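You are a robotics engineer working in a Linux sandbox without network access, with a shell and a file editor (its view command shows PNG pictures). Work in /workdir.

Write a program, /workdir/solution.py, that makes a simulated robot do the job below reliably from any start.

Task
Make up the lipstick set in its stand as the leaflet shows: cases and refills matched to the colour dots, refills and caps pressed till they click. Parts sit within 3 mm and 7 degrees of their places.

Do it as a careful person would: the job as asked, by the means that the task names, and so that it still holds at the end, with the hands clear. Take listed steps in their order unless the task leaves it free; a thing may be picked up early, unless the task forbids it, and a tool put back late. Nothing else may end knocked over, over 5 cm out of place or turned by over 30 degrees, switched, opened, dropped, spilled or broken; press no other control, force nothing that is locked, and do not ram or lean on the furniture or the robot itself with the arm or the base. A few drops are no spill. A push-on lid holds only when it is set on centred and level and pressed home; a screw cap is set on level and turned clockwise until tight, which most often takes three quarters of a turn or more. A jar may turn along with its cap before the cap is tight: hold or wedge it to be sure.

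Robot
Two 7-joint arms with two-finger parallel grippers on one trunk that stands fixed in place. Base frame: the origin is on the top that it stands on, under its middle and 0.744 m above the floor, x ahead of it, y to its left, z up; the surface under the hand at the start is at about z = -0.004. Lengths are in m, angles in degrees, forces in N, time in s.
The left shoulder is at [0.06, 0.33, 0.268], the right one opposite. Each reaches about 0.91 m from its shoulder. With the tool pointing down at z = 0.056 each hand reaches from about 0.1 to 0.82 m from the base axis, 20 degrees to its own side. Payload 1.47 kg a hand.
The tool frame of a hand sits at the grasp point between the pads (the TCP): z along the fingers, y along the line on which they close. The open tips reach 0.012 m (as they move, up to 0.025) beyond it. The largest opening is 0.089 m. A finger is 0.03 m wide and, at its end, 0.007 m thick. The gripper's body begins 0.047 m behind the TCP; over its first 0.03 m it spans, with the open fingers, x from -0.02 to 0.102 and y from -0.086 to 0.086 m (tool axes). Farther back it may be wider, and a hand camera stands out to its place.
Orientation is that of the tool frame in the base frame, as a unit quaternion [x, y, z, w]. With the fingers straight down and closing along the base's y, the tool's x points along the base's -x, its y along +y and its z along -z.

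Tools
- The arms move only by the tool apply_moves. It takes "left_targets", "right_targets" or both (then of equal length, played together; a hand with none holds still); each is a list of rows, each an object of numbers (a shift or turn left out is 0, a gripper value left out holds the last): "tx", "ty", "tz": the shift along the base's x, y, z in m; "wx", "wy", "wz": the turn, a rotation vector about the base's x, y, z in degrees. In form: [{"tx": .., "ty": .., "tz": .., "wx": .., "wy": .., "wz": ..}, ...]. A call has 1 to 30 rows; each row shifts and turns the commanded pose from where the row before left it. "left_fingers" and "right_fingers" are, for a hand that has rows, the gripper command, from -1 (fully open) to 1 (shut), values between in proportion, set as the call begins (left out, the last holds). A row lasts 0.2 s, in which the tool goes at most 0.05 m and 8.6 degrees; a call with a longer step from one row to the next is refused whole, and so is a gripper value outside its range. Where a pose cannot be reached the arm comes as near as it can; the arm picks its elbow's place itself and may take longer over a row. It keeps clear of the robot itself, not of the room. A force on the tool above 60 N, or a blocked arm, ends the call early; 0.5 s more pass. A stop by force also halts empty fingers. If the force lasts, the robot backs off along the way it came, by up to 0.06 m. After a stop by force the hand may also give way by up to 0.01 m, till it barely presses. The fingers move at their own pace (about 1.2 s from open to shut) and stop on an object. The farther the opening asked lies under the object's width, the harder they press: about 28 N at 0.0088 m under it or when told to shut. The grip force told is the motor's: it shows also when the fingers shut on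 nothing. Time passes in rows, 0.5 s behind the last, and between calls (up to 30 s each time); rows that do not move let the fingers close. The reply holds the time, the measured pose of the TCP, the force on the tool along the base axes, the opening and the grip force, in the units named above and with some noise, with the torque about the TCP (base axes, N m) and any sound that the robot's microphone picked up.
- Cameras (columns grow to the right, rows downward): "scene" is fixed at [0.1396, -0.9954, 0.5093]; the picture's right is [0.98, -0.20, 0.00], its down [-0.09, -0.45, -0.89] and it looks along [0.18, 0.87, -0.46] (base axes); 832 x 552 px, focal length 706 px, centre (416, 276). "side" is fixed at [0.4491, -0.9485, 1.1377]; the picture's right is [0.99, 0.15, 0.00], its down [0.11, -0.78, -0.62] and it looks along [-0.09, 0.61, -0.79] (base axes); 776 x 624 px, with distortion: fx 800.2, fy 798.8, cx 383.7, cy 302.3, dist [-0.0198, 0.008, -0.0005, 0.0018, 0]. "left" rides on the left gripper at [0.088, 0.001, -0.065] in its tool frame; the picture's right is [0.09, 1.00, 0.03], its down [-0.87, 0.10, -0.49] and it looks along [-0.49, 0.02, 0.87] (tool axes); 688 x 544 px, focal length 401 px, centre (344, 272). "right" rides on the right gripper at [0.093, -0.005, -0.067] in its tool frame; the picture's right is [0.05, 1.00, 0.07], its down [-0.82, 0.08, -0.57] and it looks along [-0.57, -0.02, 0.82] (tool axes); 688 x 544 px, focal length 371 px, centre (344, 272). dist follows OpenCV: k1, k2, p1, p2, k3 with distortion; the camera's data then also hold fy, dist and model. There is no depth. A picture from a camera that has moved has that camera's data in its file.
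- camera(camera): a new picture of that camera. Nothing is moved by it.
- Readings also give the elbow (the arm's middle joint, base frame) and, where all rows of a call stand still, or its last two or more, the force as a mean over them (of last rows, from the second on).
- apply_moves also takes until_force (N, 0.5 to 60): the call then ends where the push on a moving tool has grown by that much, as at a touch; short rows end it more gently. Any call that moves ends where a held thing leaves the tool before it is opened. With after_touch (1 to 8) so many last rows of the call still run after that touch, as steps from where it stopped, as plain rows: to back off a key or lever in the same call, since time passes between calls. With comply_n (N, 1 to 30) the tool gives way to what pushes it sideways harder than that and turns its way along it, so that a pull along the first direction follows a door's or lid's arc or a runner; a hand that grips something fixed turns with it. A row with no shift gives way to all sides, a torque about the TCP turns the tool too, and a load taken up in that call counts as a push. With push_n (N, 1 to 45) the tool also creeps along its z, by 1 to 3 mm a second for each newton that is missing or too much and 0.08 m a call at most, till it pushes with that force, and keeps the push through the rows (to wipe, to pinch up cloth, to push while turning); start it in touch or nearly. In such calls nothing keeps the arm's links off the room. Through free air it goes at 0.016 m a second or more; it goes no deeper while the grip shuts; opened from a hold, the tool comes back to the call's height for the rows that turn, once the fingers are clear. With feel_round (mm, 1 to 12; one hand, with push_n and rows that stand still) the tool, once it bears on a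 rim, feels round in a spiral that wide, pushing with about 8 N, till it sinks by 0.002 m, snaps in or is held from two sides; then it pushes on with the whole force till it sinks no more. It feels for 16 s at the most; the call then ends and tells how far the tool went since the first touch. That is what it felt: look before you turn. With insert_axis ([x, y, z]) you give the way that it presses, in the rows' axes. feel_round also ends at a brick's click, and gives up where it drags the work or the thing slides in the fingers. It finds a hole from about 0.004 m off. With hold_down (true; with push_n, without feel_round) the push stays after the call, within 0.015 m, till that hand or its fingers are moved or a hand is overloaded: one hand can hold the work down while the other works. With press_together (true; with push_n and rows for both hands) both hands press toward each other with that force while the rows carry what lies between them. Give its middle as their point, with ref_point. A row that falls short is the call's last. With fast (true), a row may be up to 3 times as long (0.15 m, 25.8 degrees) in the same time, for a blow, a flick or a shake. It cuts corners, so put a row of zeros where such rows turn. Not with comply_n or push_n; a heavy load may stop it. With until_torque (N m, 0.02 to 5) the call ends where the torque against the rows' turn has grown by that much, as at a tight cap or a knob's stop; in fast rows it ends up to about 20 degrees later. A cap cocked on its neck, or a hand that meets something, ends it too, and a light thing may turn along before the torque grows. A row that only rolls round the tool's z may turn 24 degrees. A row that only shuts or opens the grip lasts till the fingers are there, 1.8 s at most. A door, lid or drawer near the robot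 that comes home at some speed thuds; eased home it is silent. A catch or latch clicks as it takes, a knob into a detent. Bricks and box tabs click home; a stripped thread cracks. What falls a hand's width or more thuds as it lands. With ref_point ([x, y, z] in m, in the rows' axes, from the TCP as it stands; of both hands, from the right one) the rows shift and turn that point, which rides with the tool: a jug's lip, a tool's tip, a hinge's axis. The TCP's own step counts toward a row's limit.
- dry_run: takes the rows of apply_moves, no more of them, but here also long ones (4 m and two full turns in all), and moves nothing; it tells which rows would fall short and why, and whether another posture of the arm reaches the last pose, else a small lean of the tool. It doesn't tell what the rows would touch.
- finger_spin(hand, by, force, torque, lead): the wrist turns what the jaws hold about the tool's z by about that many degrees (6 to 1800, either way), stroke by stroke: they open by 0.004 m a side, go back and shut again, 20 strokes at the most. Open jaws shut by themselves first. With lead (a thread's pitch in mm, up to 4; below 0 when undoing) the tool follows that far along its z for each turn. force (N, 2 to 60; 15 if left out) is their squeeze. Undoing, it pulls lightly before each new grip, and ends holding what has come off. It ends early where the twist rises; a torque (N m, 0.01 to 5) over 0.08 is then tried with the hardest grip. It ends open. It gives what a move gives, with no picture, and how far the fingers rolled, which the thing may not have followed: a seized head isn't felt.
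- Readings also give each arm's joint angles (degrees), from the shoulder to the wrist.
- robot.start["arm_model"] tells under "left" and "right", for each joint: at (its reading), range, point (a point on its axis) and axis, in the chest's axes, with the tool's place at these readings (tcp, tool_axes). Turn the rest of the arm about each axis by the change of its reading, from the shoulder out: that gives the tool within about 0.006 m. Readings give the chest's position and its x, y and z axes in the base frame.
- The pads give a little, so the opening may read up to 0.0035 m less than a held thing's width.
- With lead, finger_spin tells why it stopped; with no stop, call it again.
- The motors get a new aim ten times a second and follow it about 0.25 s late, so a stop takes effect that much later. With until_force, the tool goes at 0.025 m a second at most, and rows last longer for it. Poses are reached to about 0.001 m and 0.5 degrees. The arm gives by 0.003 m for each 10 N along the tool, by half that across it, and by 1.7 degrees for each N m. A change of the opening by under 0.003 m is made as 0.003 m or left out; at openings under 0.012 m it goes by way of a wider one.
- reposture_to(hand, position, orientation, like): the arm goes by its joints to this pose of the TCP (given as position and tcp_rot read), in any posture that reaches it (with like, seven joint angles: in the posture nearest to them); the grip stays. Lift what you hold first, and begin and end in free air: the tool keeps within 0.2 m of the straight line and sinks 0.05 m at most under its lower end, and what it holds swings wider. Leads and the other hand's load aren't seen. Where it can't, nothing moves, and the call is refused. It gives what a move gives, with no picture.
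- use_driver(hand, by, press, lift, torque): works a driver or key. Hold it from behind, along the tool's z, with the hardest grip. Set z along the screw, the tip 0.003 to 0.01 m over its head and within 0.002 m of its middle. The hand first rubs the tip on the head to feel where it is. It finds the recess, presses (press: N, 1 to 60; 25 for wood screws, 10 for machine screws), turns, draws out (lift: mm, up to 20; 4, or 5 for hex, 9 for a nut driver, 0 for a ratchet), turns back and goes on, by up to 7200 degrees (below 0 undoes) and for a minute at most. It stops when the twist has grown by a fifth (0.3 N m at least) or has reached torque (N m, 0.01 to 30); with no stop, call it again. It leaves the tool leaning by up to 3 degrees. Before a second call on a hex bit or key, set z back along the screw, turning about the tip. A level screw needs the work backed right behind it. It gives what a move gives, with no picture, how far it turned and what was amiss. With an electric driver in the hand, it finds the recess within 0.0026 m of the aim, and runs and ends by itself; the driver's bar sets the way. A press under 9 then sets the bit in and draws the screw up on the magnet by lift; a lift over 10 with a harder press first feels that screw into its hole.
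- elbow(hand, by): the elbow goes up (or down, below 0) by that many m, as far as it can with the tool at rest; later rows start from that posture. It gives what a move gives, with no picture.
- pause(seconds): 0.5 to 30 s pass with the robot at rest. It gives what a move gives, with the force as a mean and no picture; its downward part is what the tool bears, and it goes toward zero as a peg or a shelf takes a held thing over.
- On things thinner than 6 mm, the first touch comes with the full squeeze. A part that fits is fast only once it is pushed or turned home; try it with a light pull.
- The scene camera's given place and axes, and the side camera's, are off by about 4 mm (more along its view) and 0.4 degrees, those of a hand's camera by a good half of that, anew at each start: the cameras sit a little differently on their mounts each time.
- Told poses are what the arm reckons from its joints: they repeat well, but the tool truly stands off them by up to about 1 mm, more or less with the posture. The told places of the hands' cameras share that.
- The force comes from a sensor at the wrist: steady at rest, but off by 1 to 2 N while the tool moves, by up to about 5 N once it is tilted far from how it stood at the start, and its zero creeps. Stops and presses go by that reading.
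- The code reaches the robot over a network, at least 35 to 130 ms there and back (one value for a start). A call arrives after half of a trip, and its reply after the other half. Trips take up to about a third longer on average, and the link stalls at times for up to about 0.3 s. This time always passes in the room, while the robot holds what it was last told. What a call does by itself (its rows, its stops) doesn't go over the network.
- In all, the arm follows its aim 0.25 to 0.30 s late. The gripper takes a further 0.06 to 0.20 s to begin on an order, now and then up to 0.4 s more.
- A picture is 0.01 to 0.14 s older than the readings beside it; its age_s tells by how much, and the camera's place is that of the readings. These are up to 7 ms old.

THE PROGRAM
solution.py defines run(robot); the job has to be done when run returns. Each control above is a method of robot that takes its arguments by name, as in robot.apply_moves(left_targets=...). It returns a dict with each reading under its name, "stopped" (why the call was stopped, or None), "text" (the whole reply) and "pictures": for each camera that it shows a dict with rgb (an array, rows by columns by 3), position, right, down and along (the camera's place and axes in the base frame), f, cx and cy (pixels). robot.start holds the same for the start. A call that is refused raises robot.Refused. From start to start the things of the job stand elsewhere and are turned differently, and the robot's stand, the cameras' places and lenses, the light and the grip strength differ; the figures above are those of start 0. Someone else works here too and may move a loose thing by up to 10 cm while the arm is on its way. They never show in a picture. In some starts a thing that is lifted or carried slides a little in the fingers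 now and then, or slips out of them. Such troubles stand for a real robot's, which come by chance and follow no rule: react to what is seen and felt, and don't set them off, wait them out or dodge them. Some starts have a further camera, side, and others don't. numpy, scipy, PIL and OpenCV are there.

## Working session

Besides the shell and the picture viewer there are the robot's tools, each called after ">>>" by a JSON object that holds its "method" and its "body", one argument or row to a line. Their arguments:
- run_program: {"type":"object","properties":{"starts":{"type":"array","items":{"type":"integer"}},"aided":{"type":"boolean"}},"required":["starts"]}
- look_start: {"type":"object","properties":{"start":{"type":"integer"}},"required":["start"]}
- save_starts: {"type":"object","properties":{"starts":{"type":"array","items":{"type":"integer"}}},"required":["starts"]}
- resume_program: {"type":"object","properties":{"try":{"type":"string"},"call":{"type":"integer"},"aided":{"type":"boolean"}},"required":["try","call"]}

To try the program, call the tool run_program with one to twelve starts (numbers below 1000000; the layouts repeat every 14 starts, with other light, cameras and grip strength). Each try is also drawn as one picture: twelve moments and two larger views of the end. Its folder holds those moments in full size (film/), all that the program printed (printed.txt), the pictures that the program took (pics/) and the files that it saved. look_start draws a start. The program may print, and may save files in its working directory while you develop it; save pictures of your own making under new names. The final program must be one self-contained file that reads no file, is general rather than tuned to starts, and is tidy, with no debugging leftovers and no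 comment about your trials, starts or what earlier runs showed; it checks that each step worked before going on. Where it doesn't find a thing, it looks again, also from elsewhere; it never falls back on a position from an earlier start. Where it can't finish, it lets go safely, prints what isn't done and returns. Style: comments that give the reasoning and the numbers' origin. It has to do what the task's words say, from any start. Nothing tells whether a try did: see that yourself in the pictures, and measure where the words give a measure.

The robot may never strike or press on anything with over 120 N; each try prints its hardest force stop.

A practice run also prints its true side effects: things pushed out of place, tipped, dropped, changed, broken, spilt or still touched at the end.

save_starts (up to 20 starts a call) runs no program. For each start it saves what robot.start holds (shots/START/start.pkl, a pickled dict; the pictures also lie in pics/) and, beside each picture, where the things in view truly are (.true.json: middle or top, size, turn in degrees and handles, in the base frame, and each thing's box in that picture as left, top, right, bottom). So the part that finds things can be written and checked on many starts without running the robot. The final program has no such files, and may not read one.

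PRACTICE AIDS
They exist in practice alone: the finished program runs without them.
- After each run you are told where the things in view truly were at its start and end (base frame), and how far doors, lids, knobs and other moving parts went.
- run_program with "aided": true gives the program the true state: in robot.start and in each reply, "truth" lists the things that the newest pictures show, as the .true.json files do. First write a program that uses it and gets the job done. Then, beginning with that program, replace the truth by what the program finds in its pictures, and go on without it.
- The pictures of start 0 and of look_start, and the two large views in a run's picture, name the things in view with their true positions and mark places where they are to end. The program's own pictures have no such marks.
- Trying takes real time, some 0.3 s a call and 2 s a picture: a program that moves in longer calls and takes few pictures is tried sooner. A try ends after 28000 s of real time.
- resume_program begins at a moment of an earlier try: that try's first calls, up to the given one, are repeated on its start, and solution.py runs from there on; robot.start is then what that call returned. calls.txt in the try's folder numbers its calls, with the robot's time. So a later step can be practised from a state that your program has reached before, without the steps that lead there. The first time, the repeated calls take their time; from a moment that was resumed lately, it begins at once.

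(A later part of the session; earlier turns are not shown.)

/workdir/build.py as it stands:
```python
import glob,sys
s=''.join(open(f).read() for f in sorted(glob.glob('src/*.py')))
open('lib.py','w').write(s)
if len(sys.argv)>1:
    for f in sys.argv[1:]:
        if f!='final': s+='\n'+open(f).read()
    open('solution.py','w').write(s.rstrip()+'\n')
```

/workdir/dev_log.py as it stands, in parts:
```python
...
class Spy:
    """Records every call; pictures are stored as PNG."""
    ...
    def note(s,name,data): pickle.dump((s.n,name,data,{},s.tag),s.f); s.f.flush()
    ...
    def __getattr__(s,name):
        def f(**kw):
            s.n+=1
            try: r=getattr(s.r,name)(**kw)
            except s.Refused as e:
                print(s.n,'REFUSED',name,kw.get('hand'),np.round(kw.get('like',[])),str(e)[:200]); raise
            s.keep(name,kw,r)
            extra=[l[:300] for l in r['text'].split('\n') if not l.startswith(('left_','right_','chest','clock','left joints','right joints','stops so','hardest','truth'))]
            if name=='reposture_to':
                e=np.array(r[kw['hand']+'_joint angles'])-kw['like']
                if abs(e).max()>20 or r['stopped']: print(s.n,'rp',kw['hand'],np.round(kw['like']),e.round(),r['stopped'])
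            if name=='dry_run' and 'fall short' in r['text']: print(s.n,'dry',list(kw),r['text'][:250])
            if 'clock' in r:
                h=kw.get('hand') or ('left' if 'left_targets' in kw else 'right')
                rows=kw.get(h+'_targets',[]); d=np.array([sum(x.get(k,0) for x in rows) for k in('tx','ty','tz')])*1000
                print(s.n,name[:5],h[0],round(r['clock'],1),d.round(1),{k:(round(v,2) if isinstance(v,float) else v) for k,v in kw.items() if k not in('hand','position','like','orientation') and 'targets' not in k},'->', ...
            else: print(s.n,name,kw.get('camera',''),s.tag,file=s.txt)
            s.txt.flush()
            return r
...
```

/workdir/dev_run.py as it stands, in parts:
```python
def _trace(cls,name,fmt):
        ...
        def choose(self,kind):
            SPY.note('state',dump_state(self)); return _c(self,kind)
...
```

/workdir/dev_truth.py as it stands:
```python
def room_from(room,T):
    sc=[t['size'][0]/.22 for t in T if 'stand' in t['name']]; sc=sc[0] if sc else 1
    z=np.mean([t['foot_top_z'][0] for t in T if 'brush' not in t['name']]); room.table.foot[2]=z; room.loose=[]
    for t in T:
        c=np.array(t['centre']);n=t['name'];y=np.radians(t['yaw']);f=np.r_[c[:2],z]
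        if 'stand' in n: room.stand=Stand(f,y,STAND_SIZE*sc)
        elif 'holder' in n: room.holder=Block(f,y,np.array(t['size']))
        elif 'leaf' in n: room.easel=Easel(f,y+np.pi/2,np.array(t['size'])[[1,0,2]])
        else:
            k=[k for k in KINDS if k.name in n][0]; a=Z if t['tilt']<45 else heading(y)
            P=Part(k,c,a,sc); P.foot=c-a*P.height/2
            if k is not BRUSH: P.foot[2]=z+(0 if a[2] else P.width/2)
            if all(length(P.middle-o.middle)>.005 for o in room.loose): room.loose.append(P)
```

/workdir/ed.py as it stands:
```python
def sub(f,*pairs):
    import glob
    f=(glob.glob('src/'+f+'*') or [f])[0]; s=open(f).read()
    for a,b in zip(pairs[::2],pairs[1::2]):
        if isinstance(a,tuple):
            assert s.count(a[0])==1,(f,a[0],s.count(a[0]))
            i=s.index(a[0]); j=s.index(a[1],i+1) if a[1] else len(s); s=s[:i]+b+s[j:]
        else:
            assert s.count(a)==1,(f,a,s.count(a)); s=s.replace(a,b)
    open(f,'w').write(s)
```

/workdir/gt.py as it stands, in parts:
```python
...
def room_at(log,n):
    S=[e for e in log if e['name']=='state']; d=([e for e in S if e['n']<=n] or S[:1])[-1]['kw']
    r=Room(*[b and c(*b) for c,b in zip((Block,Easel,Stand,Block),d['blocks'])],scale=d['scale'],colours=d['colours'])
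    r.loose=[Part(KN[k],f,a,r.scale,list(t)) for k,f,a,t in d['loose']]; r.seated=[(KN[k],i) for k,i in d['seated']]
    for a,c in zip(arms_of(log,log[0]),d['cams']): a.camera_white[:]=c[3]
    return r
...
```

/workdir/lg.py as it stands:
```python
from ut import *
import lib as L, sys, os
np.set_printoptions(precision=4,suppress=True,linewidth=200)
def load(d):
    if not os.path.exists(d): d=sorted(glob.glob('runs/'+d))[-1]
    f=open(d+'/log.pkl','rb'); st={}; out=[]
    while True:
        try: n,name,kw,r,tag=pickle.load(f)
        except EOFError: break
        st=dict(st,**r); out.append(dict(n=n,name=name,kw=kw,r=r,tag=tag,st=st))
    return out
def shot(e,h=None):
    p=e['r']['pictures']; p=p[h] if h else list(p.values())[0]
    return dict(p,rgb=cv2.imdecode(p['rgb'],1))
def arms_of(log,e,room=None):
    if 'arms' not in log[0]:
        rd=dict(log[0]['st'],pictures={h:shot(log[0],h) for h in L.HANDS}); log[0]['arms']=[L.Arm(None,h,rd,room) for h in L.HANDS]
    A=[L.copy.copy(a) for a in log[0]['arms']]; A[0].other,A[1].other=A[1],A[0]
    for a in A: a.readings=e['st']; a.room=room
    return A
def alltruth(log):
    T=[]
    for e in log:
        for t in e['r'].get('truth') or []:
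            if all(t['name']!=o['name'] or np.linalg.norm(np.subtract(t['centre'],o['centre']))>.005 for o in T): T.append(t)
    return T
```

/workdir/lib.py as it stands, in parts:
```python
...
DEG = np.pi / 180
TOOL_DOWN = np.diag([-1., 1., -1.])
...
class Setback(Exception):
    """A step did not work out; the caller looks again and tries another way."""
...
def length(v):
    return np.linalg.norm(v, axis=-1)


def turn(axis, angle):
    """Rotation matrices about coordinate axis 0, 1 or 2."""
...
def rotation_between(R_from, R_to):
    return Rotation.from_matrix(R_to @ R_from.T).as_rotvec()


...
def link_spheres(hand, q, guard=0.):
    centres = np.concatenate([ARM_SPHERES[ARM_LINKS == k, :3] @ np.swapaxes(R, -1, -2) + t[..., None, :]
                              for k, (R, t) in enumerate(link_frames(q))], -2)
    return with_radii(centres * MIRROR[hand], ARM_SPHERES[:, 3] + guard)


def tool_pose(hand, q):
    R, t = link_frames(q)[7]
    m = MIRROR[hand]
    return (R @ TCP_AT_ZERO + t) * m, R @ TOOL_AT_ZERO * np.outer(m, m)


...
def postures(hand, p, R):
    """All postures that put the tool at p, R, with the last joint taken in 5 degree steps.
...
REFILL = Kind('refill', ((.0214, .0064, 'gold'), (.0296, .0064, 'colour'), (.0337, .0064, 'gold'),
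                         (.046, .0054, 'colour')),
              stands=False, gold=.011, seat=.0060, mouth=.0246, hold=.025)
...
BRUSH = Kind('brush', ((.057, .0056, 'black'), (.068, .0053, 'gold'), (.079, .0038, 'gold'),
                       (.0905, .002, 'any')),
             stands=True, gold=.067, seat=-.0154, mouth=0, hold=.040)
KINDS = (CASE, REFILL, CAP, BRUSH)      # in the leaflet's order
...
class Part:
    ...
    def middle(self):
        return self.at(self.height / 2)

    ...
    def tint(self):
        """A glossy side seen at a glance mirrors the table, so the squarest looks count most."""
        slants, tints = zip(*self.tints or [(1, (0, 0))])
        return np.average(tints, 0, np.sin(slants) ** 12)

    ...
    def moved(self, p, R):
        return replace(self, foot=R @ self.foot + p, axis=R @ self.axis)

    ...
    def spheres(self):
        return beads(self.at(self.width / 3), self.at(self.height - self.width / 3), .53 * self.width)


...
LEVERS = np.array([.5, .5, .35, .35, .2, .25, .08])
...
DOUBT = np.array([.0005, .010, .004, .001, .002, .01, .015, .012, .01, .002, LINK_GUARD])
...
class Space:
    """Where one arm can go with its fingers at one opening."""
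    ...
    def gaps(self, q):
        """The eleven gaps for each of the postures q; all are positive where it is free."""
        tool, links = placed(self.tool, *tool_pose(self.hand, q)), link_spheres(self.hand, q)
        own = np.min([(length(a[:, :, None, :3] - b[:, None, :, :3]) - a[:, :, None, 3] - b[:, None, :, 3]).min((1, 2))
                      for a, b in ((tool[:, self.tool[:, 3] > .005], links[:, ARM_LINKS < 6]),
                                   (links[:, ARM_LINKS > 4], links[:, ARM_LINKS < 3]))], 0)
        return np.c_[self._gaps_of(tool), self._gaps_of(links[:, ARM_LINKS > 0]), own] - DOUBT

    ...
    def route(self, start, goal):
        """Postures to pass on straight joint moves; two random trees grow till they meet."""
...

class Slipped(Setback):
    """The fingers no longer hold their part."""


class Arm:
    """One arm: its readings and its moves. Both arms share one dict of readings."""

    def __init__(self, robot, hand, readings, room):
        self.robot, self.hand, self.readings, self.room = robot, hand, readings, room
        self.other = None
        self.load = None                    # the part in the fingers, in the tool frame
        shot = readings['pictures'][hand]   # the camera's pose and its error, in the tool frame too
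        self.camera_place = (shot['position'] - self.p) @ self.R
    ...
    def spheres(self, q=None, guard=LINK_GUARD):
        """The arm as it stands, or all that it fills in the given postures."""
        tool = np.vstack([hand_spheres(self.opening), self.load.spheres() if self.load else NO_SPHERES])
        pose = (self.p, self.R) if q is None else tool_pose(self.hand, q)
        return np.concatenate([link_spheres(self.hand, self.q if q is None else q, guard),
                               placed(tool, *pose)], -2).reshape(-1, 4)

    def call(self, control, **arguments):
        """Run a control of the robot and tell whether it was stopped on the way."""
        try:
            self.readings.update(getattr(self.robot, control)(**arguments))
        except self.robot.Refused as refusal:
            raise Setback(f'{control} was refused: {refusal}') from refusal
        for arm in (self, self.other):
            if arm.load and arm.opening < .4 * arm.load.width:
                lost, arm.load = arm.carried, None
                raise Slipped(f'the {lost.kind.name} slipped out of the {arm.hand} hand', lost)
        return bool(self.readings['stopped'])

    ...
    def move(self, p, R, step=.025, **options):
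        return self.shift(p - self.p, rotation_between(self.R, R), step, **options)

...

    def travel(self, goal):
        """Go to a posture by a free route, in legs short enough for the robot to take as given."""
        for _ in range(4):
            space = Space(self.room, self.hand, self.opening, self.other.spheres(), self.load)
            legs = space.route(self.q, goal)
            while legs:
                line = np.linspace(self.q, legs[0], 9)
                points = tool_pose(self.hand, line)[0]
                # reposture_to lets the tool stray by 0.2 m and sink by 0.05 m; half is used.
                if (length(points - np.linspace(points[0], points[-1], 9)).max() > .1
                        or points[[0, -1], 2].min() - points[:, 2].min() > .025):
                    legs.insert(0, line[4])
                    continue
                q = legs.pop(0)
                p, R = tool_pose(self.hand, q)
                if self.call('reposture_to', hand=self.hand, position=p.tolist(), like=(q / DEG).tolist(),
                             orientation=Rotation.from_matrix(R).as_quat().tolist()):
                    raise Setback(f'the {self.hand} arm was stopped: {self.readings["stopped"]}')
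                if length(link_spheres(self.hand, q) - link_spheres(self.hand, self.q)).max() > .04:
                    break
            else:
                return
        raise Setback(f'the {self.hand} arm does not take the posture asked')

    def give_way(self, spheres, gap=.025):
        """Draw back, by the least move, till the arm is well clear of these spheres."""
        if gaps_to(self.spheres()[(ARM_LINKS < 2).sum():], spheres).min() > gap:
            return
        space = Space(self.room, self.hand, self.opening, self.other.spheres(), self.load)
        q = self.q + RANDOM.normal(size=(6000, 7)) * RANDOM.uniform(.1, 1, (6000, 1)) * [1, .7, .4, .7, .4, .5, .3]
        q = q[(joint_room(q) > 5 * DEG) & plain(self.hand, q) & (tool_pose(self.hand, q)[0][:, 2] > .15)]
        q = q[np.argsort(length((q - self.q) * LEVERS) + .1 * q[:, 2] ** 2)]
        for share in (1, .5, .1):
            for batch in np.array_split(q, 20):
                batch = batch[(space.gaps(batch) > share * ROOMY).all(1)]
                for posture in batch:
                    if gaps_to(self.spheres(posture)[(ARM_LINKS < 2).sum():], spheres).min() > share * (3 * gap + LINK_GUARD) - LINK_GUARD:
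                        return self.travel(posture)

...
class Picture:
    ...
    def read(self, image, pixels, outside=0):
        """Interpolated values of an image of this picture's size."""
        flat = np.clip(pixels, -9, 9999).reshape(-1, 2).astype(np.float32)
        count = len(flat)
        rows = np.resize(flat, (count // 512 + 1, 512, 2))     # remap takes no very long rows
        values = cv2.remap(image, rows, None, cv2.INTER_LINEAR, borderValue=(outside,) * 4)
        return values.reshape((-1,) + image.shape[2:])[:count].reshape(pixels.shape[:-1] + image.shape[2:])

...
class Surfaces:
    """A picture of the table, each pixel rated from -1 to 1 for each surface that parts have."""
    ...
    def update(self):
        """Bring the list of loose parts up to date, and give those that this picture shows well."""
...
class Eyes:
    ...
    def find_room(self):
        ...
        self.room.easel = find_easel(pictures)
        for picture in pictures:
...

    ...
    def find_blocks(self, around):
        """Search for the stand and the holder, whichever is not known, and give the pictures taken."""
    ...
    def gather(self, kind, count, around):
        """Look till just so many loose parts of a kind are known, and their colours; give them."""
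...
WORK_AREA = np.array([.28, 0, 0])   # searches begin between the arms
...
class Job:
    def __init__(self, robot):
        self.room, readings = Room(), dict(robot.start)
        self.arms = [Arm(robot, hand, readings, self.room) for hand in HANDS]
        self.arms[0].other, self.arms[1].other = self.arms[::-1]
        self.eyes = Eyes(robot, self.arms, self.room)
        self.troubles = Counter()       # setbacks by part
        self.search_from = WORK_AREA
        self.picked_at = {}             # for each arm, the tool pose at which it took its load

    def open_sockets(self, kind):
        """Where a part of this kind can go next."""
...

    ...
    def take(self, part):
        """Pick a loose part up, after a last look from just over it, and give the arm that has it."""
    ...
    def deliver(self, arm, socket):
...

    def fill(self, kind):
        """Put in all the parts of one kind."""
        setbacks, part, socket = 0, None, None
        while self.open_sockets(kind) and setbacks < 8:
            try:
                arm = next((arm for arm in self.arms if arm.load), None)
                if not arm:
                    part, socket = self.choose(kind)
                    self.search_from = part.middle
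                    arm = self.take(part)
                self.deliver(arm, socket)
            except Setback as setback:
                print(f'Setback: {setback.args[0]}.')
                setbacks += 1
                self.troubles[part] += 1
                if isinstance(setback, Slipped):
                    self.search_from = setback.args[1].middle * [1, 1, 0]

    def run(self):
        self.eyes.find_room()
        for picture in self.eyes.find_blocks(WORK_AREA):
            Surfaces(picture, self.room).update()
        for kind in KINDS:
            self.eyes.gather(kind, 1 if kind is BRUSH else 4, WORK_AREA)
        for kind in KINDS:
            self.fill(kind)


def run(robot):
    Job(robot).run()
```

```bash
cd /workdir && cat > t1.py <<'E'
from gt import *
import re
q0=np.array([63.6,-39.4,-49.8,162.4,98.1,-29.5,-88.3])
T=[(0,[65,-37,-43,163,69,-9,-106]),(1,[64,-37,-45,163,79,-16,-100]),(0,[69,-33,-33,164,20,23,-136]),(0,[82,-43,-53,162,26,15,-113])]
for f in ('020','021'):
    for l in open(f'runs/{f}_start3/printed.txt'):
        m=re.search(r'(ok|REF) \[([^\]]*)\]',l)
        if m and 'back' not in l and 'right' not in l and 'empty' not in l: T.append((int(m[1]=='ok'),[int(float(x)) for x in m[2].split()]))
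log=load('018_start3'); T.append((1,[int(x) for x in [e for e in log if e['n']==41][0]['st']['left_joint angles']]))
p0,R0=tool_pose('left',q0*DEG); print(R0[2])
for ok,q in sorted(T):
    Q=np.linspace(q0,q,21)*DEG
    p,R=tool_pose('left',Q); w=rotation_between(R[0],R[-1])
    S=Rotation.from_rotvec(np.linspace(0,1,21)[:,None]*w).as_matrix()@R[0]
    dev=max(length(rotation_between(a,b)) for a,b in zip(R,S))
    ang=lambda a,b:np.arccos(np.clip((a*b).sum(-1),-1,1))/DEG
    tilt=ang(R[:,2],-Z); u=R[:,2]
    print(ok,str(q).ljust(42),'tot %.0f dev %.0f udev %.1f tilt max %.1f end %.1f  u0max %.1f uend %.1f detour %.1f  minend %.1f line %.3f'%(length(w)/DEG,dev/DEG,ang(u,S[:,2]).max(),tilt.max(),tilt[-1],ang(u,u[0]).max(),ang(u[-1],u[0]),(ang(u,u[0])+ang(u,u[-1])).max()-ang(u[-1],u[0]),np.minimum(ang(u,u[0]),ang(u,u[-1])).max(),length(p-np.linspace(p[0],p[-1],21)).max()))
E
python t1.py | cut -c1-200 | head -70
```

```text
[ 0.5437  0.2088 -0.8129]
0 [26, -36, -41, 163, 59, -3, -112]          tot 46 dev 4 udev 4.4 tilt max 50.1 end 50.0  u0max 33.8 uend 33.8 detour 2.6  minend 18.1 line 0.021
0 [29, -47, -37, 168, -32, 57, -160]         tot 169 dev 178 udev 62.1 tilt max 54.0 end 0.3  u0max 50.8 uend 35.5 detour 61.6  minend 48.4 line 0.168
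0 [29, -47, -37, 168, -32, 57, 110]          tot 85 dev 44 udev 40.0 tilt max 54.0 end 0.3  u0max 51.5 uend 35.4 detour 62.3  minend 48.1 line 0.168
0 [43, -40, -27, 167, -22, 52, 125]          tot 85 dev 44 udev 40.2 tilt max 52.5 end 0.2  u0max 54.3 uend 35.4 detour 62.9  minend 49.0 line 0.166
0 [46, -36, -41, 163, 59, -3, -112]          tot 61 dev 3 udev 2.9 tilt max 50.1 end 50.0  u0max 33.8 uend 33.8 detour 2.6  minend 18.1 line 0.019
0 [49, -42, -35, 166, -28, 54, -140]         tot 171 dev 179 udev 57.8 tilt max 53.0 end 0.3  u0max 44.0 uend 35.5 detour 54.0  minend 43.2 line 0.170
0 [63, -39, -49, 162, 98, 30, -88]           tot 59 dev 0 udev 0.1 tilt max 75.5 end 75.5  u0max 48.6 uend 48.6 detour 0.5  minend 24.5 line 0.034
0 [64, -27, -28, 159, -17, 46, -130]         tot 170 dev 180 udev 54.8 tilt max 50.6 end 0.5  u0max 41.2 uend 36.0 detour 48.1  minend 40.2 line 0.163
0 [64, -27, -28, 159, -17, 46, 140]          tot 85 dev 42 udev 39.5 tilt max 50.6 end 0.5  u0max 56.1 uend 35.9 detour 61.1  minend 47.5 line 0.163
0 [65, -37, -43, 163, 69, -9, -106]          tot 59 dev 1 udev 0.8 tilt max 49.4 end 49.4  u0max 26.1 uend 26.1 detour 1.1  minend 13.5 line 0.017
0 [66, -51, -41, 163, 59, -3, -112]          tot 78 dev 2 udev 2.1 tilt max 64.4 end 64.4  u0max 41.6 uend 41.6 detour 2.7  minend 21.5 line 0.031
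0 [66, -36, -41, 163, 59, -3, -112]          tot 79 dev 1 udev 1.3 tilt max 50.1 end 50.0  u0max 33.8 uend 33.8 detour 2.6  minend 18.1 line 0.029
0 [66, -36, -41, 163, 59, -3, -112]          tot 79 dev 1 udev 1.3 tilt max 50.1 end 50.0  u0max 33.8 uend 33.8 detour 2.6  minend 18.1 line 0.029
0 [66, -36, -41, 163, 59, -3, -88]           tot 57 dev 3 udev 2.6 tilt max 50.1 end 50.0  u0max 20.7 uend 20.7 detour 1.7  minend 10.8 line 0.029
0 [66, -36, -41, 163, 59, -3, -20]           tot 34 dev 7 udev 6.5 tilt max 50.1 end 50.0  u0max 33.5 uend 33.5 detour 2.2  minend 17.2 line 0.029
0 [66, -36, -41, 171, 59, -3, -112]          tot 80 dev 1 udev 1.3 tilt max 44.0 end 43.1  u0max 27.7 uend 27.7 detour 2.2  minend 14.3 line 0.030
0 [69, -33, -33, 164, 20, 23, -136]          tot 157 dev 5 udev 4.8 tilt max 50.0 end 33.6  u0max 47.6 uend 47.6 detour 19.1  minend 33.0 line 0.102
0 [81, -25, -70, 145, 148, -49, 35]          tot 170 dev 12 udev 12.0 tilt max 35.6 end 0.3  u0max 38.9 uend 35.4 detour 16.4  minend 24.1 line 0.027
0 [82, -43, -53, 162, 26, 15, -113]          tot 119 dev 3 udev 2.8 tilt max 54.4 end 50.9  u0max 39.9 uend 39.9 detour 8.2  minend 23.8 line 0.076
0 [87, -7, -64, 140, 170, -44, 30]           tot 169 dev 13 udev 12.7 tilt max 35.6 end 0.8  u0max 36.8 uend 35.2 detour 11.7  minend 21.7 line 0.039
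0 [116, -36, -41, 163, 59, -3, -112]         tot 125 dev 3 udev 3.2 tilt max 50.1 end 50.0  u0max 33.8 uend 33.8 detour 2.6  minend 18.1 line 0.100
1 [13, -39, -49, 162, 98, -29, -88]          tot 50 dev 0 udev 0.1 tilt max 36.3 end 36.3  u0max 0.7 uend 0.7 detour 0.0  minend 0.4 line 0.032
1 [33, -39, -49, 162, 98, -29, -88]          tot 30 dev 0 udev 0.0 tilt max 36.3 end 36.3  u0max 0.7 uend 0.7 detour 0.0  minend 0.4 line 0.012
1 [58, -40, -55, 162, 137, -52, -65]         tot 72 dev 2 udev 1.3 tilt max 35.6 end 0.9  u0max 34.7 uend 34.7 detour 2.1  minend 17.9 line 0.026
1 [63, -39, -49, 162, 98, -29, -140]         tot 52 dev 0 udev 0.1 tilt max 36.3 end 36.3  u0max 29.9 uend 29.9 detour 0.5  minend 15.2 line 0.000
1 [63, -39, -49, 162, 98, -5, -88]           tot 24 dev 0 udev 0.0 tilt max 48.9 end 48.9  u0max 20.1 uend 20.1 detour 0.0  minend 10.1 line 0.006
1 [64, -37, -45, 163, 79, -16, -100]         tot 38 dev 0 udev 0.4 tilt max 45.9 end 45.9  u0max 17.7 uend 17.7 detour 0.3  minend 8.9 line 0.007
1 [83, -39, -49, 162, 98, -29, -88]          tot 20 dev 0 udev 0.0 tilt max 36.3 end 36.3  u0max 0.7 uend 0.7 detour 0.0  minend 0.4 line 0.005
1 [83, -29, -70, 145, 144, -51, -50]         tot 86 dev 3 udev 3.0 tilt max 35.6 end 0.7  u0max 35.5 uend 35.5 detour 4.2  minend 19.4 line 0.024
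1 [87, -7, -64, 140, 170, -44, -60]          tot 85 dev 4 udev 4.4 tilt max 35.6 end 0.8  u0max 35.0 uend 35.0 detour 2.2  minend 18.1 line 0.039
1 [103, -39, -49, 162, 98, -29, -88]         tot 40 dev 0 udev 0.1 tilt max 36.3 end 36.3  u0max 0.7 uend 0.7 detour 0.0  minend 0.4 line 0.021
1 [123, -39, -49, 162, 98, -29, -88]         tot 60 dev 0 udev 0.1 tilt max 36.3 end 36.3  u0max 0.7 uend 0.7 detour 0.0  minend 0.4 line 0.047
1 [144, -40, -85, 135, 132, -60, 0]          tot 86 dev 12 udev 12.4 tilt max 35.6 end 0.2  u0max 36.6 uend 35.4 detour 14.5  minend 24.3 line 0.032
1 [144, -40, -85, 135, 132, -60, 90]         tot 170 dev 22 udev 21.5 tilt max 35.6 end 0.2  u0max 46.8 uend 35.8 detour 29.2  minend 27.7 line 0.032
```

```bash
cd /workdir && cat > t1.py <<'E'
from gt import *
log=load('018_start3'); room=room_at(log,43)
sp=Space(room,'left',.02)
for q in ([66,-36,-41,171,59,-3,-112],[81,-25,-70,145,148,-49,35],[87,-7,-64,140,170,-44,30]): print((sp.gaps(np.array([q])*DEG)+DOUBT).round(3))
print([(p.kind.name,p.middle,p.axis) for p in room.loose if p.kind is REFILL])
E
python t1.py
cat > x_ref.py <<'E'
def run(robot):
    st=dict(robot.start)
    def go(h,p,R,tag):
        Q=postures(h,np.array(p),R); q=Q[np.argmin(length((Q-np.array(st[h+'_joint angles'])*DEG)*LEVERS))]/DEG
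        try:
            r=robot.reposture_to(hand=h,position=list(map(float,p)),orientation=Rotation.from_matrix(R).as_quat().tolist(),like=q.tolist())
            st.update(r)
            if tag: print(tag,'ok',st[h+'_grip_width'])
            return True
        except robot.Refused as e: print(tag,'REF',q.round())
    def mv(h,n,**k): st.update(robot.apply_moves(**{h+'_targets':[k]*n}))
    def fi(h,v): st.update(robot.apply_moves(**{h+'_targets':[{}]*3,h+'_fingers':v}))
    R0=Rotation.from_quat(st['left_tcp_rot']).as_matrix()
    go('left',[.3,.35,.16],R0,'vertical')
    for a in (40,48,52,60): go('left',[.3,.35,.16],turn(0,-a*DEG)@R0,f'case tilt {a}')
    go('left',[.3,.35,.16],R0,'vertical')
    mv('left',10,wx=-7)
    for a in (72,60,90,30): go('left',[.3,.35,.17],turn(0,-a*DEG)@R0,f'from 70: case tilt {a}')
    R=turn(2,100*DEG)@TOOL_DOWN
    fi('right',.3); go('right',[.33,-.235,.2],R,'');go('right',[.33,-.235,.1],R,'over')
    mv('right',8,tz=(.018-.1)/8); fi('right',1); mv('right',6,tz=.025)
    for a in (40,48,52,60,75,90,0,90): go('right',[.33,-.235,.2],turn(0,a*DEG)@R,f'refill tilt {a}')
E
python build.py x_ref.py
```

```text
[[0.121 0.341 0.135 0.109 0.195 0.226 0.323 0.243 0.203 0.05  0.024]]
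[[0.103 0.424 0.188 0.088 0.071 0.226 0.334 0.262 0.207 0.05  0.052]]
[[0.104 0.411 0.192 0.08  0.088 0.226 0.353 0.264 0.207 0.05  0.052]]
[('refill', array([ 0.4344, -0.0577, -0.0034]), array([0.9954, 0.0956, 0.    ])), ('refill', array([ 0.3299, -0.224 , -0.0034]), array([-0.1289,  0.9917,  0.    ])), ('refill', array([ 0.2105, -0.0164, -0.0034]), array([-0.9995,  0.0309,  0.    ])), ('refill', array([ 0.1462,  0.1644, -0.0034]), array([-0.8759,  0.4825,  0.    ]))]
```

>>> {"method": "resume_program", "body": {
  "try": "018_start3",
  "call": 42
}}

```text
start 3: the program ran to its end; ended at 123 s after 25 calls; force stops 0; side effects: lip refill pink is still touched; lip case purple is still touched; picture: runs/022_start3/film.png
truly, at the start (base frame, m): lipstick case middle [0.313, 0.546, 0.011], turned 172.0 degrees; lipstick case middle [0.392, 0.582, 0.011], turned 121.0 degrees; lipstick case middle [0.417, 0.424, 0.011], turned -98.0 degrees; lipstick case middle [0.221, 0.389, 0.011], turned -97.0 degrees; lip brush middle [0.309, -0.144, 0.041], turned -23.0 degrees; lipstick refill middle [0.21, -0.017, -0.002], turned 179.0 degrees; clear lipstick cap middle [0.522, 0.517, 0.002], turned -45.0 degrees; lipstick refill middle [0.434, -0.058, -0.002], turned 6.0 degrees; clear lipstick cap middle [0.356, 0.336, 0.002], turned -102.0 degrees; lipstick refill middle [0.33, -0.225, -0.002], turned 100.0 degrees; clear lipstick cap middle [0.443, 0.639, 0.002], turned -127.0 degrees; lipstick refill middle [0.146, 0.164, -0.002], turned 152.0 degrees; clear lipstick cap middle [0.22, 0.44, 0.002], turned 16.0 degrees; lipstick leaflet middle [0.581, 0.153, 0.124], turned -87.0 degrees; refill holder middle [0.293, -0.063, -0.001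], turned -79.0 degrees; lipstick stand middle [0.269, 0.164, 0.003], turned -131.0 degrees
truly, at the end (base frame, m): lipstick case middle [0.313, 0.546, 0.011], turned 172.0 degrees; lipstick case middle [0.392, 0.582, 0.011], turned 121.0 degrees; lipstick case middle [0.417, 0.424, 0.011], turned -98.0 degrees; lipstick case middle [0.3, 0.338, 0.148], turned -97.0 degrees; lip brush middle [0.309, -0.144, 0.041], turned -23.0 degrees; lipstick refill middle [0.21, -0.017, -0.002], turned 179.0 degrees; clear lipstick cap middle [0.522, 0.517, 0.002], turned -45.0 degrees; lipstick refill middle [0.434, -0.058, -0.002], turned 6.0 degrees; clear lipstick cap middle [0.356, 0.336, 0.002], turned -102.0 degrees; lipstick refill middle [0.328, -0.214, 0.21], turned -106.0 degrees; clear lipstick cap middle [0.443, 0.639, 0.002], turned -127.0 degrees; lipstick refill middle [0.146, 0.164, -0.002], turned 152.0 degrees; clear lipstick cap middle [0.22, 0.44, 0.002], turned 16.0 degrees; lipstick stand middle [0.269, 0.164, 0.003], turned -131.0 degrees; refill holder middle [0.293, -0.063, -0.001], turned -79.0 degrees; lipstick leaflet middle [0.581, 0.153, 0.124], turned -87.0 degrees
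vertical ok 0.0192
case tilt 40 ok 0.0192
case tilt 48 ok 0.0192
case tilt 52 ok 0.0192
case tilt 60 ok 0.0192
vertical ok 0.0192
from 70: case tilt 72 ok 0.0192
from 70: case tilt 60 ok 0.0192
from 70: case tilt 90 ok 0.0192
from 70: case tilt 30 ok 0.0192
over ok 0.0307
refill tilt 40 ok 0.012
refill tilt 48 ok 0.012
refill tilt 52 ok 0.012
refill tilt 60 ok 0.012
refill tilt 75 ok 0.012
refill tilt 90 ok 0.012
refill tilt 0 ok 0.012
refill tilt 90 ok 0.012
```

```bash
cd /workdir && cat > x_ref.py <<'E'
def run(robot):
    st=dict(robot.start); rec=[]
    def go(h,q,tag,like=True):
        q=np.array(q,float); p,R=tool_pose(h,q*DEG); q1=st[h+'_joint angles']
        try:
            r=robot.reposture_to(hand=h,position=p.tolist(),orientation=Rotation.from_matrix(R).as_quat().tolist(),**(dict(like=q.tolist()) if like else {}))
            st.update(r); rec.append((1,h,q1,q,r[h+'_joint angles']))
            if tag: print(tag,'ok',q.round(),np.round(r[h+'_joint angles']-q))
            return True
        except robot.Refused as e:
            rec.append((0,h,q1,q,q))
            if tag: print(tag,'REF',q.round())
    q0=np.array(st['left_joint angles']); a=np.array([66,-36,-41,163,59,-3,-112.])
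    rng=np.random.default_rng(0)
    for i in range(70):
        q=q0+np.r_[rng.uniform(-20,20),0,0,0,rng.uniform(-60,20),rng.uniform(-15,45),rng.uniform(-70,90)]
        p,R=tool_pose('left',q*DEG)
        if p[2]<.13 or p[0]>.48 or p[1]<.14: continue
        if go('left',q,''):
            if not go('left',q0,''):
                qq=np.array(st['left_joint angles'])
                for t in (.25,.5,.75,1): go('left',qq+t*(q0-qq),'return')
    for t in np.arange(.25,2.1,.25): go('left',q0+t*(a-q0),f'step {t}')
    go('left',q0,'back')
    import pickle; pickle.dump(rec,open('rec.pkl','wb'))
E
python build.py x_ref.py
```

```text
(no output)
```

>>> {"method": "resume_program", "body": {
  "try": "018_start3",
  "call": 43
}}

```text
start 3: the program ran to its end; ended at 162 s after 77 calls; force stops 0; side effects: lip case purple is still touched; picture: runs/023_start3/film.png
truly, at the start (base frame, m): lipstick case middle [0.313, 0.546, 0.011], turned 172.0 degrees; lipstick case middle [0.392, 0.582, 0.011], turned 121.0 degrees; lipstick case middle [0.417, 0.424, 0.011], turned -98.0 degrees; lipstick case middle [0.221, 0.389, 0.011], turned -97.0 degrees; lip brush middle [0.309, -0.144, 0.041], turned -23.0 degrees; lipstick refill middle [0.21, -0.017, -0.002], turned 179.0 degrees; clear lipstick cap middle [0.522, 0.517, 0.002], turned -45.0 degrees; lipstick refill middle [0.434, -0.058, -0.002], turned 6.0 degrees; clear lipstick cap middle [0.356, 0.336, 0.002], turned -102.0 degrees; lipstick refill middle [0.33, -0.225, -0.002], turned 100.0 degrees; clear lipstick cap middle [0.443, 0.639, 0.002], turned -127.0 degrees; lipstick refill middle [0.146, 0.164, -0.002], turned 152.0 degrees; clear lipstick cap middle [0.22, 0.44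, 0.002], turned 16.0 degrees; lipstick leaflet middle [0.581, 0.153, 0.124], turned -87.0 degrees; refill holder middle [0.293, -0.063, -0.001], turned -79.0 degrees; lipstick stand middle [0.269, 0.164, 0.003], turned -131.0 degrees
truly, at the end (base frame, m): lipstick case middle [0.392, 0.582, 0.011], turned 121.0 degrees; lipstick case middle [0.319, 0.048, 0.152], turned 39.0 degrees; lip brush middle [0.309, -0.144, 0.041], turned -23.0 degrees; lipstick refill middle [0.21, -0.017, -0.002], turned 179.0 degrees; clear lipstick cap middle [0.522, 0.517, 0.002], turned -45.0 degrees; lipstick refill middle [0.434, -0.058, -0.002], turned 6.0 degrees; clear lipstick cap middle [0.356, 0.336, 0.002], turned -102.0 degrees; lipstick refill middle [0.33, -0.225, -0.002], turned 100.0 degrees; clear lipstick cap middle [0.443, 0.639, 0.002], turned -127.0 degrees; lipstick refill middle [0.146, 0.164, -0.002], turned 152.0 degrees; clear lipstick cap middle [0.22, 0.44, 0.002], turned 16.0 degrees; lipstick stand middle [0.269, 0.164, 0.003], turned -131.0 degrees; refill holder middle [0.293, -0.063, -0.001], turned -79.0 degrees; lipstick leaflet middle [0.581, 0.153, 0.124], turned -87.0 degrees
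step 0.25 ok [ 64. -38. -47. 163.  88. -22. -94.] [-3.  2.  3.  0. -1.  2.  2.]
step 0.5 ok [  64.  -37.  -45.  163.   79.  -16. -100.] [-3.  1.  3.  1. -3.  2.  4.]
step 0.75 ok [  65.  -37.  -43.  163.   69.   -9. -106.] [ 1. -0. -1.  1. -3. -1.  3.]
step 1.0 ok [  66.  -36.  -41.  163.   59.   -3. -112.] [ 0. -1. -1.  0. -2. -0.  2.]
step 1.25 ok [  67.  -35.  -39.  163.   49.    3. -118.] [ 0.  0. -0. -0. -1.  0.  1.]
step 1.5 ok [  68.  -35.  -37.  163.   39.   10. -124.] [ 0.  0. -0.  0.  0. -0. -0.]
step 1.75 ok [  68.  -34.  -35.  163.   30.   16. -130.] [-1.  0.  1. -0.  1.  0. -1.]
step 2.0 ok [  69.  -33.  -33.  164.   20.   23. -136.] [-1.  1.  2. -0.  2.  1. -2.]
back REF [ 63. -39. -49. 162.  98. -29. -88.]
```

```bash
cd /workdir && cat > t1.py <<'E'
from gt import *
rec=pickle.load(open('runs/023_start3/rec.pkl','rb'))
for ok,h,a,b,c in sorted(rec,key=lambda r:r[0])[:45]:
    Q=np.linspace(a,b,21)*DEG; p,R=tool_pose(h,Q)
    print(ok,np.round(a)[[0,4,5,6]],np.round(b)[[0,4,5,6]],'d',((p[-1]-p[0])@R[0]*1000).round(),'w',(rotation_between(R[0],R[-1])/DEG).round())
print(len(rec),sum(r[0] for r in rec))
E
python t1.py
```

```text
0 [ 63.  98. -29. -88.] [  64.  113.    5. -158.] d [-25. 162.  -2.] w [  7. -28. -58.]
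0 [ 64.  98. -30. -88.] [  62.  109.   12. -101.] d [ -8. 178. -11.] w [-32. -10. -22.]
0 [ 64.  98. -30. -88.] [  66.   64.   -8. -104.] d [ 50. 130.   1.] w [ 13. -22. -50.]
0 [ 64.  98. -30. -88.] [  46.  105.    3. -120.] d [27. 42.  3.] w [ -9. -17. -19.]
0 [ 63.  97. -29. -88.] [ 73.  78. -12. -33.] d [ 13. 148.   6.] w [-35.   5.   9.]
0 [ 63.  97. -29. -88.] [59. 97. -1. -9.] d [  7. 103.   8.] w [-65.  20.  48.]
0 [ 63.  97. -29. -88.] [47. 96. 12. -3.] d [39. 84. -4.] w [-80.  22.  53.]
0 [ 63.  97. -29. -88.] [ 43. 107.  15.  -5.] d [48. 73. -9.] w [-90.  22.  60.]
0 [ 63.  97. -29. -88.] [ 49. 116.  10. -27.] d [24. 87. -1.] w [-78.  17.  51.]
0 [ 63.  97. -29. -88.] [ 62.  57.   4. -11.] d [ 35. 156.  -5.] w [-46.  11.  10.]
0 [ 63.  97. -29. -88.] [ 53.  81. -17.  -9.] d [54. -4.  1.] w [-49.   3.  52.]
0 [ 64.  98. -30. -88.] [ 56.  73.  14. -68.] d [ 21. 153. -11.] w [-30.  -6. -23.]
0 [ 64.  98. -30. -88.] [  53.   57.    9. -122.] d [ 47. 116.  -6.] w [ 18. -30. -66.]
0 [ 64.  98. -30. -88.] [ 48.  61.  -9. -70.] d [92.  6. -8.] w [ -5. -15.  -9.]
0 [ 64.  98. -30. -88.] [  65.   86.    7. -135.] d [ -2. 173.  -5.] w [  7. -29. -64.]
0 [ 63.  98. -29. -88.] [ 58.  72. -14.  -2.] d [65. 44.  3.] w [-50.   4.  44.]
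0 [ 64.  97. -30. -87.] [ 78.  79. -23.   1.] d [ 20. 133.   4.] w [-48.  10.  38.]
0 [ 64.  97. -30. -87.] [ 55.  53.   9. -28.] d [ 44. 131.  -7.] w [-36.   3.  -4.]
0 [ 64.  98. -30. -88.] [ 64.  45.  15. -67.] d [ -1. 201. -19.] w [-14.  -9. -50.]
0 [ 63.  98. -29. -88.] [  55.   53.   -3. -127.] d [80. 89. -4.] w [ 34. -30. -66.]
0 [ 63.  98. -29. -88.] [  66.   86.   14. -147.] d [-13. 206. -17.] w [  9. -38. -75.]
0 [ 64.  98. -30. -89.] [ 70.  64.  -1. -85.] d [ 19. 182.  -4.] w [ -5. -16. -45.]
0 [ 64.  98. -30. -89.] [ 75.  86.  -4. -12.] d [-23. 185.   1.] w [-53.  21.  26.]
0 [ 62.  98. -28. -88.] [  57.   71.  -11. -140.] d [63. 54.  3.] w [ 37. -25. -60.]
0 [ 62.  98. -28. -88.] [ 59.  38.   1. -22.] d [ 69. 141. -10.] w [-27.  -3.  -8.]
0 [ 62.  98. -28. -88.] [48. 94.  5. -1.] d [35. 63.  2.] w [-76.  19.  57.]
0 [  68.   22.   24. -138.] [ 63.  98. -29. -88.] d [-192.  197. -130.] w [-45.  47. 143.]
1 [ 63.  98. -29. -88.] [ 75. 111.  -7. -42.] d [-63. 164.   2.] w [-48.  20.  23.]
1 [ 74. 105.  -7. -35.] [ 63.  98. -29. -88.] d [144. -50. -87.] w [ 48. -20. -23.]
1 [ 63.  98. -29. -88.] [ 77.  81. -26. -91.] d [ 20. 115.   4.] w [  7. -11. -29.]
1 [ 72.  81. -22. -88.] [ 63.  98. -29. -88.] d [-71. -88. -31.] w [-7. 11. 29.]
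1 [ 63.  98. -29. -88.] [ 70.  90.  -2. -96.] d [-15. 163.   4.] w [-12.  -9. -34.]
1 [ 67.  91.   1. -96.] [ 63.  98. -29. -88.] d [ -41. -132.  -86.] w [13.  9. 34.]
1 [ 63.  97. -29. -88.] [  48.   96.  -12. -109.] d [ 24. -17.   2.] w [  1.  -9. -12.]
1 [  50.   95.  -14. -109.] [ 63.  98. -29. -88.] d [-20.  22.  -2.] w [-1.  9. 12.]
1 [ 64.  98. -30. -88.] [  61.  102.  -30. -150.] d [-11. -16.  -4.] w [ 34.  -3. -46.]
1 [  60.  102.  -29. -150.] [ 63.  98. -29. -88.] d [20.  0.  2.] w [-33.   3.  46.]
1 [ 63.  97. -29. -87.] [ 55.  92. -32.  -8.] d [ 26. -60. -15.] w [-43.   1.  70.]
1 [ 51.  93. -29.  -7.] [ 63.  98. -29. -88.] d [-65. -17.   4.] w [ 43.  -0. -70.]
1 [ 63.  97. -29. -88.] [  44.   97.   -7. -154.] d [ 29. -17.   2.] w [ 26. -18. -44.]
1 [  39.   94.   -3. -149.] [ 63.  98. -29. -88.] d [-4. 34. -2.] w [-26.  18.  44.]
1 [ 64.  98. -30. -88.] [ 75.  83. -26. -92.] d [24. 97.  4.] w [  8. -10. -26.]
1 [ 70.  82. -22. -90.] [ 63.  98. -29. -88.] d [-63. -74. -24.] w [-8. 10. 26.]
1 [ 64.  98. -30. -88.] [  59.  104.  -43. -100.] d [-23. -76. -32.] w [14.  7.  5.]
1 [  57.  106.  -41. -101.] [ 63.  98. -29. -88.] d [30. 81.  8.] w [-14.  -7.  -5.]
77 50
```

```bash
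cd /workdir && cat > t1.py <<'E'
from gt import *
import re
rec=pickle.load(open('runs/023_start3/rec.pkl','rb'))
q0=np.array([63.6,-39.4,-49.8,162.4,98.1,-29.5,-88.3])
for f in ('020','021'):
    for l in open(f'runs/{f}_start3/printed.txt'):
        m=re.search(r'(ok|REF) \[([^\]]*)\]',l)
        if m and 'back' not in l and 'right' not in l and 'empty' not in l: rec.append((int(m[1]=='ok'),'left',q0,[int(float(x)) for x in m[2].split()],0))
im=np.full((500,1000,3),255,np.uint8)
for ok,h,a,b,c in rec:
    if abs(np.array(a)-q0).max()>4: continue
    Q=np.linspace(a,b,21)*DEG; p,R=tool_pose(h,Q); u=R[:,2]
    col=(0,160,0) if ok else (0,0,255)
    P=(u[:,:2]*240+250).astype(np.int32); cv2.polylines(im,[P],False,col,1); cv2.circle(im,tuple(P[-1]),4,col,-1)
    P=np.c_[500+np.degrees(np.arccos(-u[:,2]))*6,500-(p[:,2]-.08)*2200].astype(np.int32); cv2.polylines(im,[P],False,col,1); cv2.circle(im,tuple(P[-1]),4,col,-1)
cv2.imwrite('o.png',im)
E
python t1.py
```

```text
(no output)
```

View /workdir/o.png

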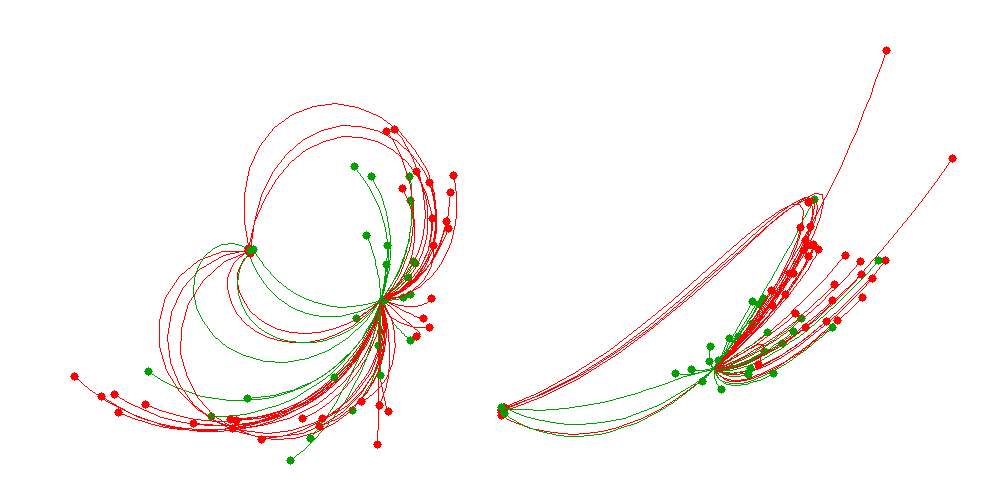

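```bash
cd /workdir && python - <<'E'
import ed
ed.sub('d_',
("class Slipped(Setback):","class Arm:"),'''class Slipped(Setback):
    """The fingers no longer hold their part."""


class Refused(Setback):
    """The robot would not make a move; nothing has moved."""


''',
"raise Setback(f'{control} was refused: {refusal}') from refusal","raise Refused(f'{control} was refused: {refusal}') from refusal",
("    def travel(self, goal):","    def give_way"),'''    def swing_to(self, q):
        """A straight joint move, halved as often as it takes. Tells whether the arm took this posture."""
        line = np.linspace(self.q, q, 9)
        points, facings = tool_pose(self.hand, line)
        # reposture_to lets the tool stray by 0.2 m and sink by 0.05 m; half of that is used.
        if (length(points - np.linspace(points[0], points[-1], 9)).max() > .1
                or points[[0, -1], 2].min() - points[:, 2].min() > .025):
            return self.swing_to(line[4]) and self.swing_to(q)
        try:
            stopped = self.call('reposture_to', hand=self.hand, position=points[-1].tolist(), like=(q / DEG).tolist(),
                                orientation=Rotation.from_matrix(facings[-1]).as_quat().tolist())
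        except Refused:
            if np.abs(q - self.q).max() > 12 * DEG:
                return self.swing_to(line[4]) and self.swing_to(q)
            stopped = self.move(points[-1], facings[-1])
        if stopped:
            raise Setback(f'the {self.hand} arm was stopped: {self.readings["stopped"]}')
        return length(link_spheres(self.hand, q) - link_spheres(self.hand, self.q)).max() < .04

    def travel(self, goal):
        """Go to a posture by a free route; plan anew where the arm has left it."""
        for _ in range(4):
            space = Space(self.room, self.hand, self.opening, self.other.spheres(), self.load)
            if all(self.swing_to(q) for q in space.route(self.q, goal)):
                return
        raise Setback(f'the {self.hand} arm does not take the posture asked')

''')
s=open('dev_log.py').read().replace("print(s.n,'REFUSED',name,kw.get('hand'),np.round(kw.get('like',[])),str(e)[:200]); raise","print(s.n,'REFUSED',name,kw.get('hand'),np.round(kw.get('like',[])),str(e)[:200],file=s.txt); s.n-=1; raise")
open('dev_log.py','w').write(s)
s=open('dev_run.py').read()
i=s.index('def run(robot)')
s=s[:i]+'''RESUME=None
def run(robot):
    global SPY
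    SPY=robot=Spy(robot); t0=_time.process_time()
    if not hasattr(Job,'_t'):
        Job._t=1
        _trace(Job,'take',lambda s,r,P:f'{P.kind.name} {P.middle} {getattr(r,"hand",r)}')
        for n in('hand_over','put_down','insert','press','sink','holds','press_on_top','tug'):
            if hasattr(Job,n): _trace(Job,n,lambda s,r,a,*x:f'{getattr(a,"hand",a)} {r}')
        _trace(Eyes,'gather',lambda s,r,k,*x:f'{k.name} {[p.middle[:2].round(3).tolist()+p.tint.round(2).tolist() for p in r]}')
        _trace(Eyes,'find_blocks',lambda s,r,*x:f'{s.room.stand.foot} {s.room.stand.yaw/DEG:.1f} {s.room.scale:.3f} {s.room.colours.round(2).tolist()}')
        for n in('choose','deliver','insert'):
            def wrap(f,n=n):
                def g(self,*a):
                    SPY.note('state',dump_state(self)); print('STATE',SPY.n,n,file=SPY.txt); return f(self,*a)
                return g
            setattr(Job,n,wrap(getattr(Job,n)))
    try:
        if RESUME:
            SPY.n=RESUME[0]; job=_Un(io.BytesIO(RESUME[1])).load(); job.arms[0].readings.update(robot.start)
            globals().get('resumed',Job.work)(job)
        else: job=Job(robot); job.run()
    except Exception: traceback.print_exc(file=__import__('sys').stdout)
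    print('end',job.arms[0].readings['clock'],'cpu',round(_time.process_time()-t0),'calls',robot.n)
import io
class _Pk(pickle.Pickler):
    def persistent_id(s,o):
        if o is SPY: return 'SPY'
        if isinstance(o,Kind): return o.name.upper()
        if isinstance(o,type) and o.__module__==Job.__module__ and globals().get(o.__name__) is o: return o.__name__
class _Un(pickle.Unpickler):
    def persistent_load(s,n): return globals().get(n)
def dump_state(job):
    r=job.room; B=lambda b:b and (b.foot,b.yaw,b.size)
    job.arms[0].readings.pop('pictures',None); job.arms[0].readings.pop('truth',None); f=io.BytesIO(); _Pk(f).dump(job)
    return dict(job=f.getvalue(),blocks=[B(b) for b in(r.table,r.easel,r.stand,r.holder)],scale=r.scale,colours=r.colours,loose=[(p.kind.name,p.foot,p.axis,p.tints) for p in r.loose],
                seated=[(k.name,i) for k,i in r.seated],cams=[(a.camera_place,a.camera_axes,a.camera_error,a.camera_white) for a in job.arms])
'''
open('dev_run.py','w').write(s)
open('res.py','w').write('''import sys,os
from lg import *
log=load(sys.argv[1]); n=int(sys.argv[2])
e=[e for e in log if e['name']=='state' and e['n']==n][0]
open('dev_res.py','w').write('RESUME=%r\\n'%((n,e['kw']['job']),))
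os.system('python build.py dev_log.py dev_run.py dev_res.py '+' '.join(sys.argv[3:]))
''')
ed.sub('i_',
"        self.picked_at = {}  ","        self.part = self.socket = None  # what is being put in now, and where\n        self.picked_at = {}  ",
("    def fill(self, kind):",None),'''    def fill(self, kind):
        """Put in all the parts of one kind."""
        setbacks = 0
        while self.open_sockets(kind):
            try:
                arm = next((arm for arm in self.arms if arm.load), None)
                if not arm:
                    self.part, self.socket = self.choose(kind)
                    self.search_from = self.part.middle
                    arm = self.take(self.part)
                self.deliver(arm, self.socket)
            except Setback as setback:
                print(f'Setback: {setback.args[0]}.')
                setbacks += 1
                self.troubles[self.part] += 1
                if isinstance(setback, Slipped):
                    self.search_from = setback.args[1].middle * [1, 1, 0]
                if setbacks > 4:
                    raise

    def work(self):
        for kind in KINDS:
            self.fill(kind)

    def run(self):
        self.eyes.find_room()
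        for picture in self.eyes.find_blocks(WORK_AREA):
            Surfaces(picture, self.room).update()
        for kind in KINDS:
            self.eyes.gather(kind, 1 if kind is BRUSH else 4, WORK_AREA)
        self.work()


def run(robot):
    Job(robot).run()
''')
E
python build.py dev_log.py dev_run.py; cat runs/023_start3/calls.txt | tail -3; grep -c . runs/023_start3/calls.txt
```

```text
91 159.7 s reposture_to
92 160.7 s reposture_to
93 161.7 s reposture_to
93
```

>>> {"method": "run_program", "body": {
  "starts": [3],
  "aided": true
}}

```text
start 3: the program ran to its end; ended at 871 s after 551 calls; force stops 0; side effects: none; picture: runs/024_start3/film.png
truly, at the start (base frame, m): lipstick case middle [0.313, 0.546, 0.011], turned 172.0 degrees; lipstick case middle [0.392, 0.582, 0.011], turned 121.0 degrees; lipstick case middle [0.417, 0.424, 0.011], turned -98.0 degrees; lipstick case middle [0.221, 0.389, 0.011], turned -97.0 degrees; lip brush middle [0.309, -0.144, 0.041], turned -23.0 degrees; lipstick refill middle [0.21, -0.017, -0.002], turned 179.0 degrees; clear lipstick cap middle [0.522, 0.517, 0.002], turned -45.0 degrees; lipstick refill middle [0.434, -0.058, -0.002], turned 6.0 degrees; clear lipstick cap middle [0.356, 0.336, 0.002], turned -102.0 degrees; lipstick refill middle [0.33, -0.225, -0.002], turned 100.0 degrees; clear lipstick cap middle [0.443, 0.639, 0.002], turned -127.0 degrees; lipstick refill middle [0.146, 0.164, -0.002], turned 152.0 degrees; clear lipstick cap middle [0.22, 0.44, 0.002], turned 16.0 degrees; lipstick leaflet middle [0.581, 0.153, 0.124], turned -87.0 degrees; refill holder middle [0.293, -0.063, -0.001], turned -79.0 degrees; lipstick stand middle [0.269, 0.164,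 0.003], turned -131.0 degrees
truly, at the end (base frame, m): lipstick case middle [0.322, 0.237, 0.02], turned 67.0 degrees; lipstick case middle [0.301, 0.201, 0.02], turned 72.0 degrees; lipstick case middle [0.28, 0.165, 0.02], turned 156.0 degrees; lipstick case middle [0.258, 0.129, 0.02], turned -10.0 degrees; lip brush middle [0.236, 0.092, 0.046], turned 170.0 degrees; lipstick refill middle [0.323, 0.237, 0.045], turned -55.0 degrees; clear lipstick cap middle [0.28, 0.165, 0.051], turned -91.0 degrees; lipstick refill middle [0.301, 0.201, 0.044], turned 121.0 degrees; clear lipstick cap middle [0.301, 0.201, 0.051], turned 12.0 degrees; lipstick refill middle [0.28, 0.165, 0.044], turned 133.0 degrees; clear lipstick cap middle [0.257, 0.129, 0.052], turned 91.0 degrees; lipstick refill middle [0.207, 0.248, -0.002], turned 108.0 degrees; clear lipstick cap middle [0.323, 0.237, 0.052], turned -91.0 degrees; lipstick stand middle [0.274, 0.17, 0.003], turned -121.0 degrees; refill holder middle [0.293, -0.063, -0.001], turned -79.0 degrees; lipstick leaflet middle [0.581, 0.153, 0.124], turned -87.0 degrees
Setback: the refill does not go into its place.
Setback: the refill does not go into its place.
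Setback: the refill does not go into its place.
end 870.5 cpu 54 calls 540
```

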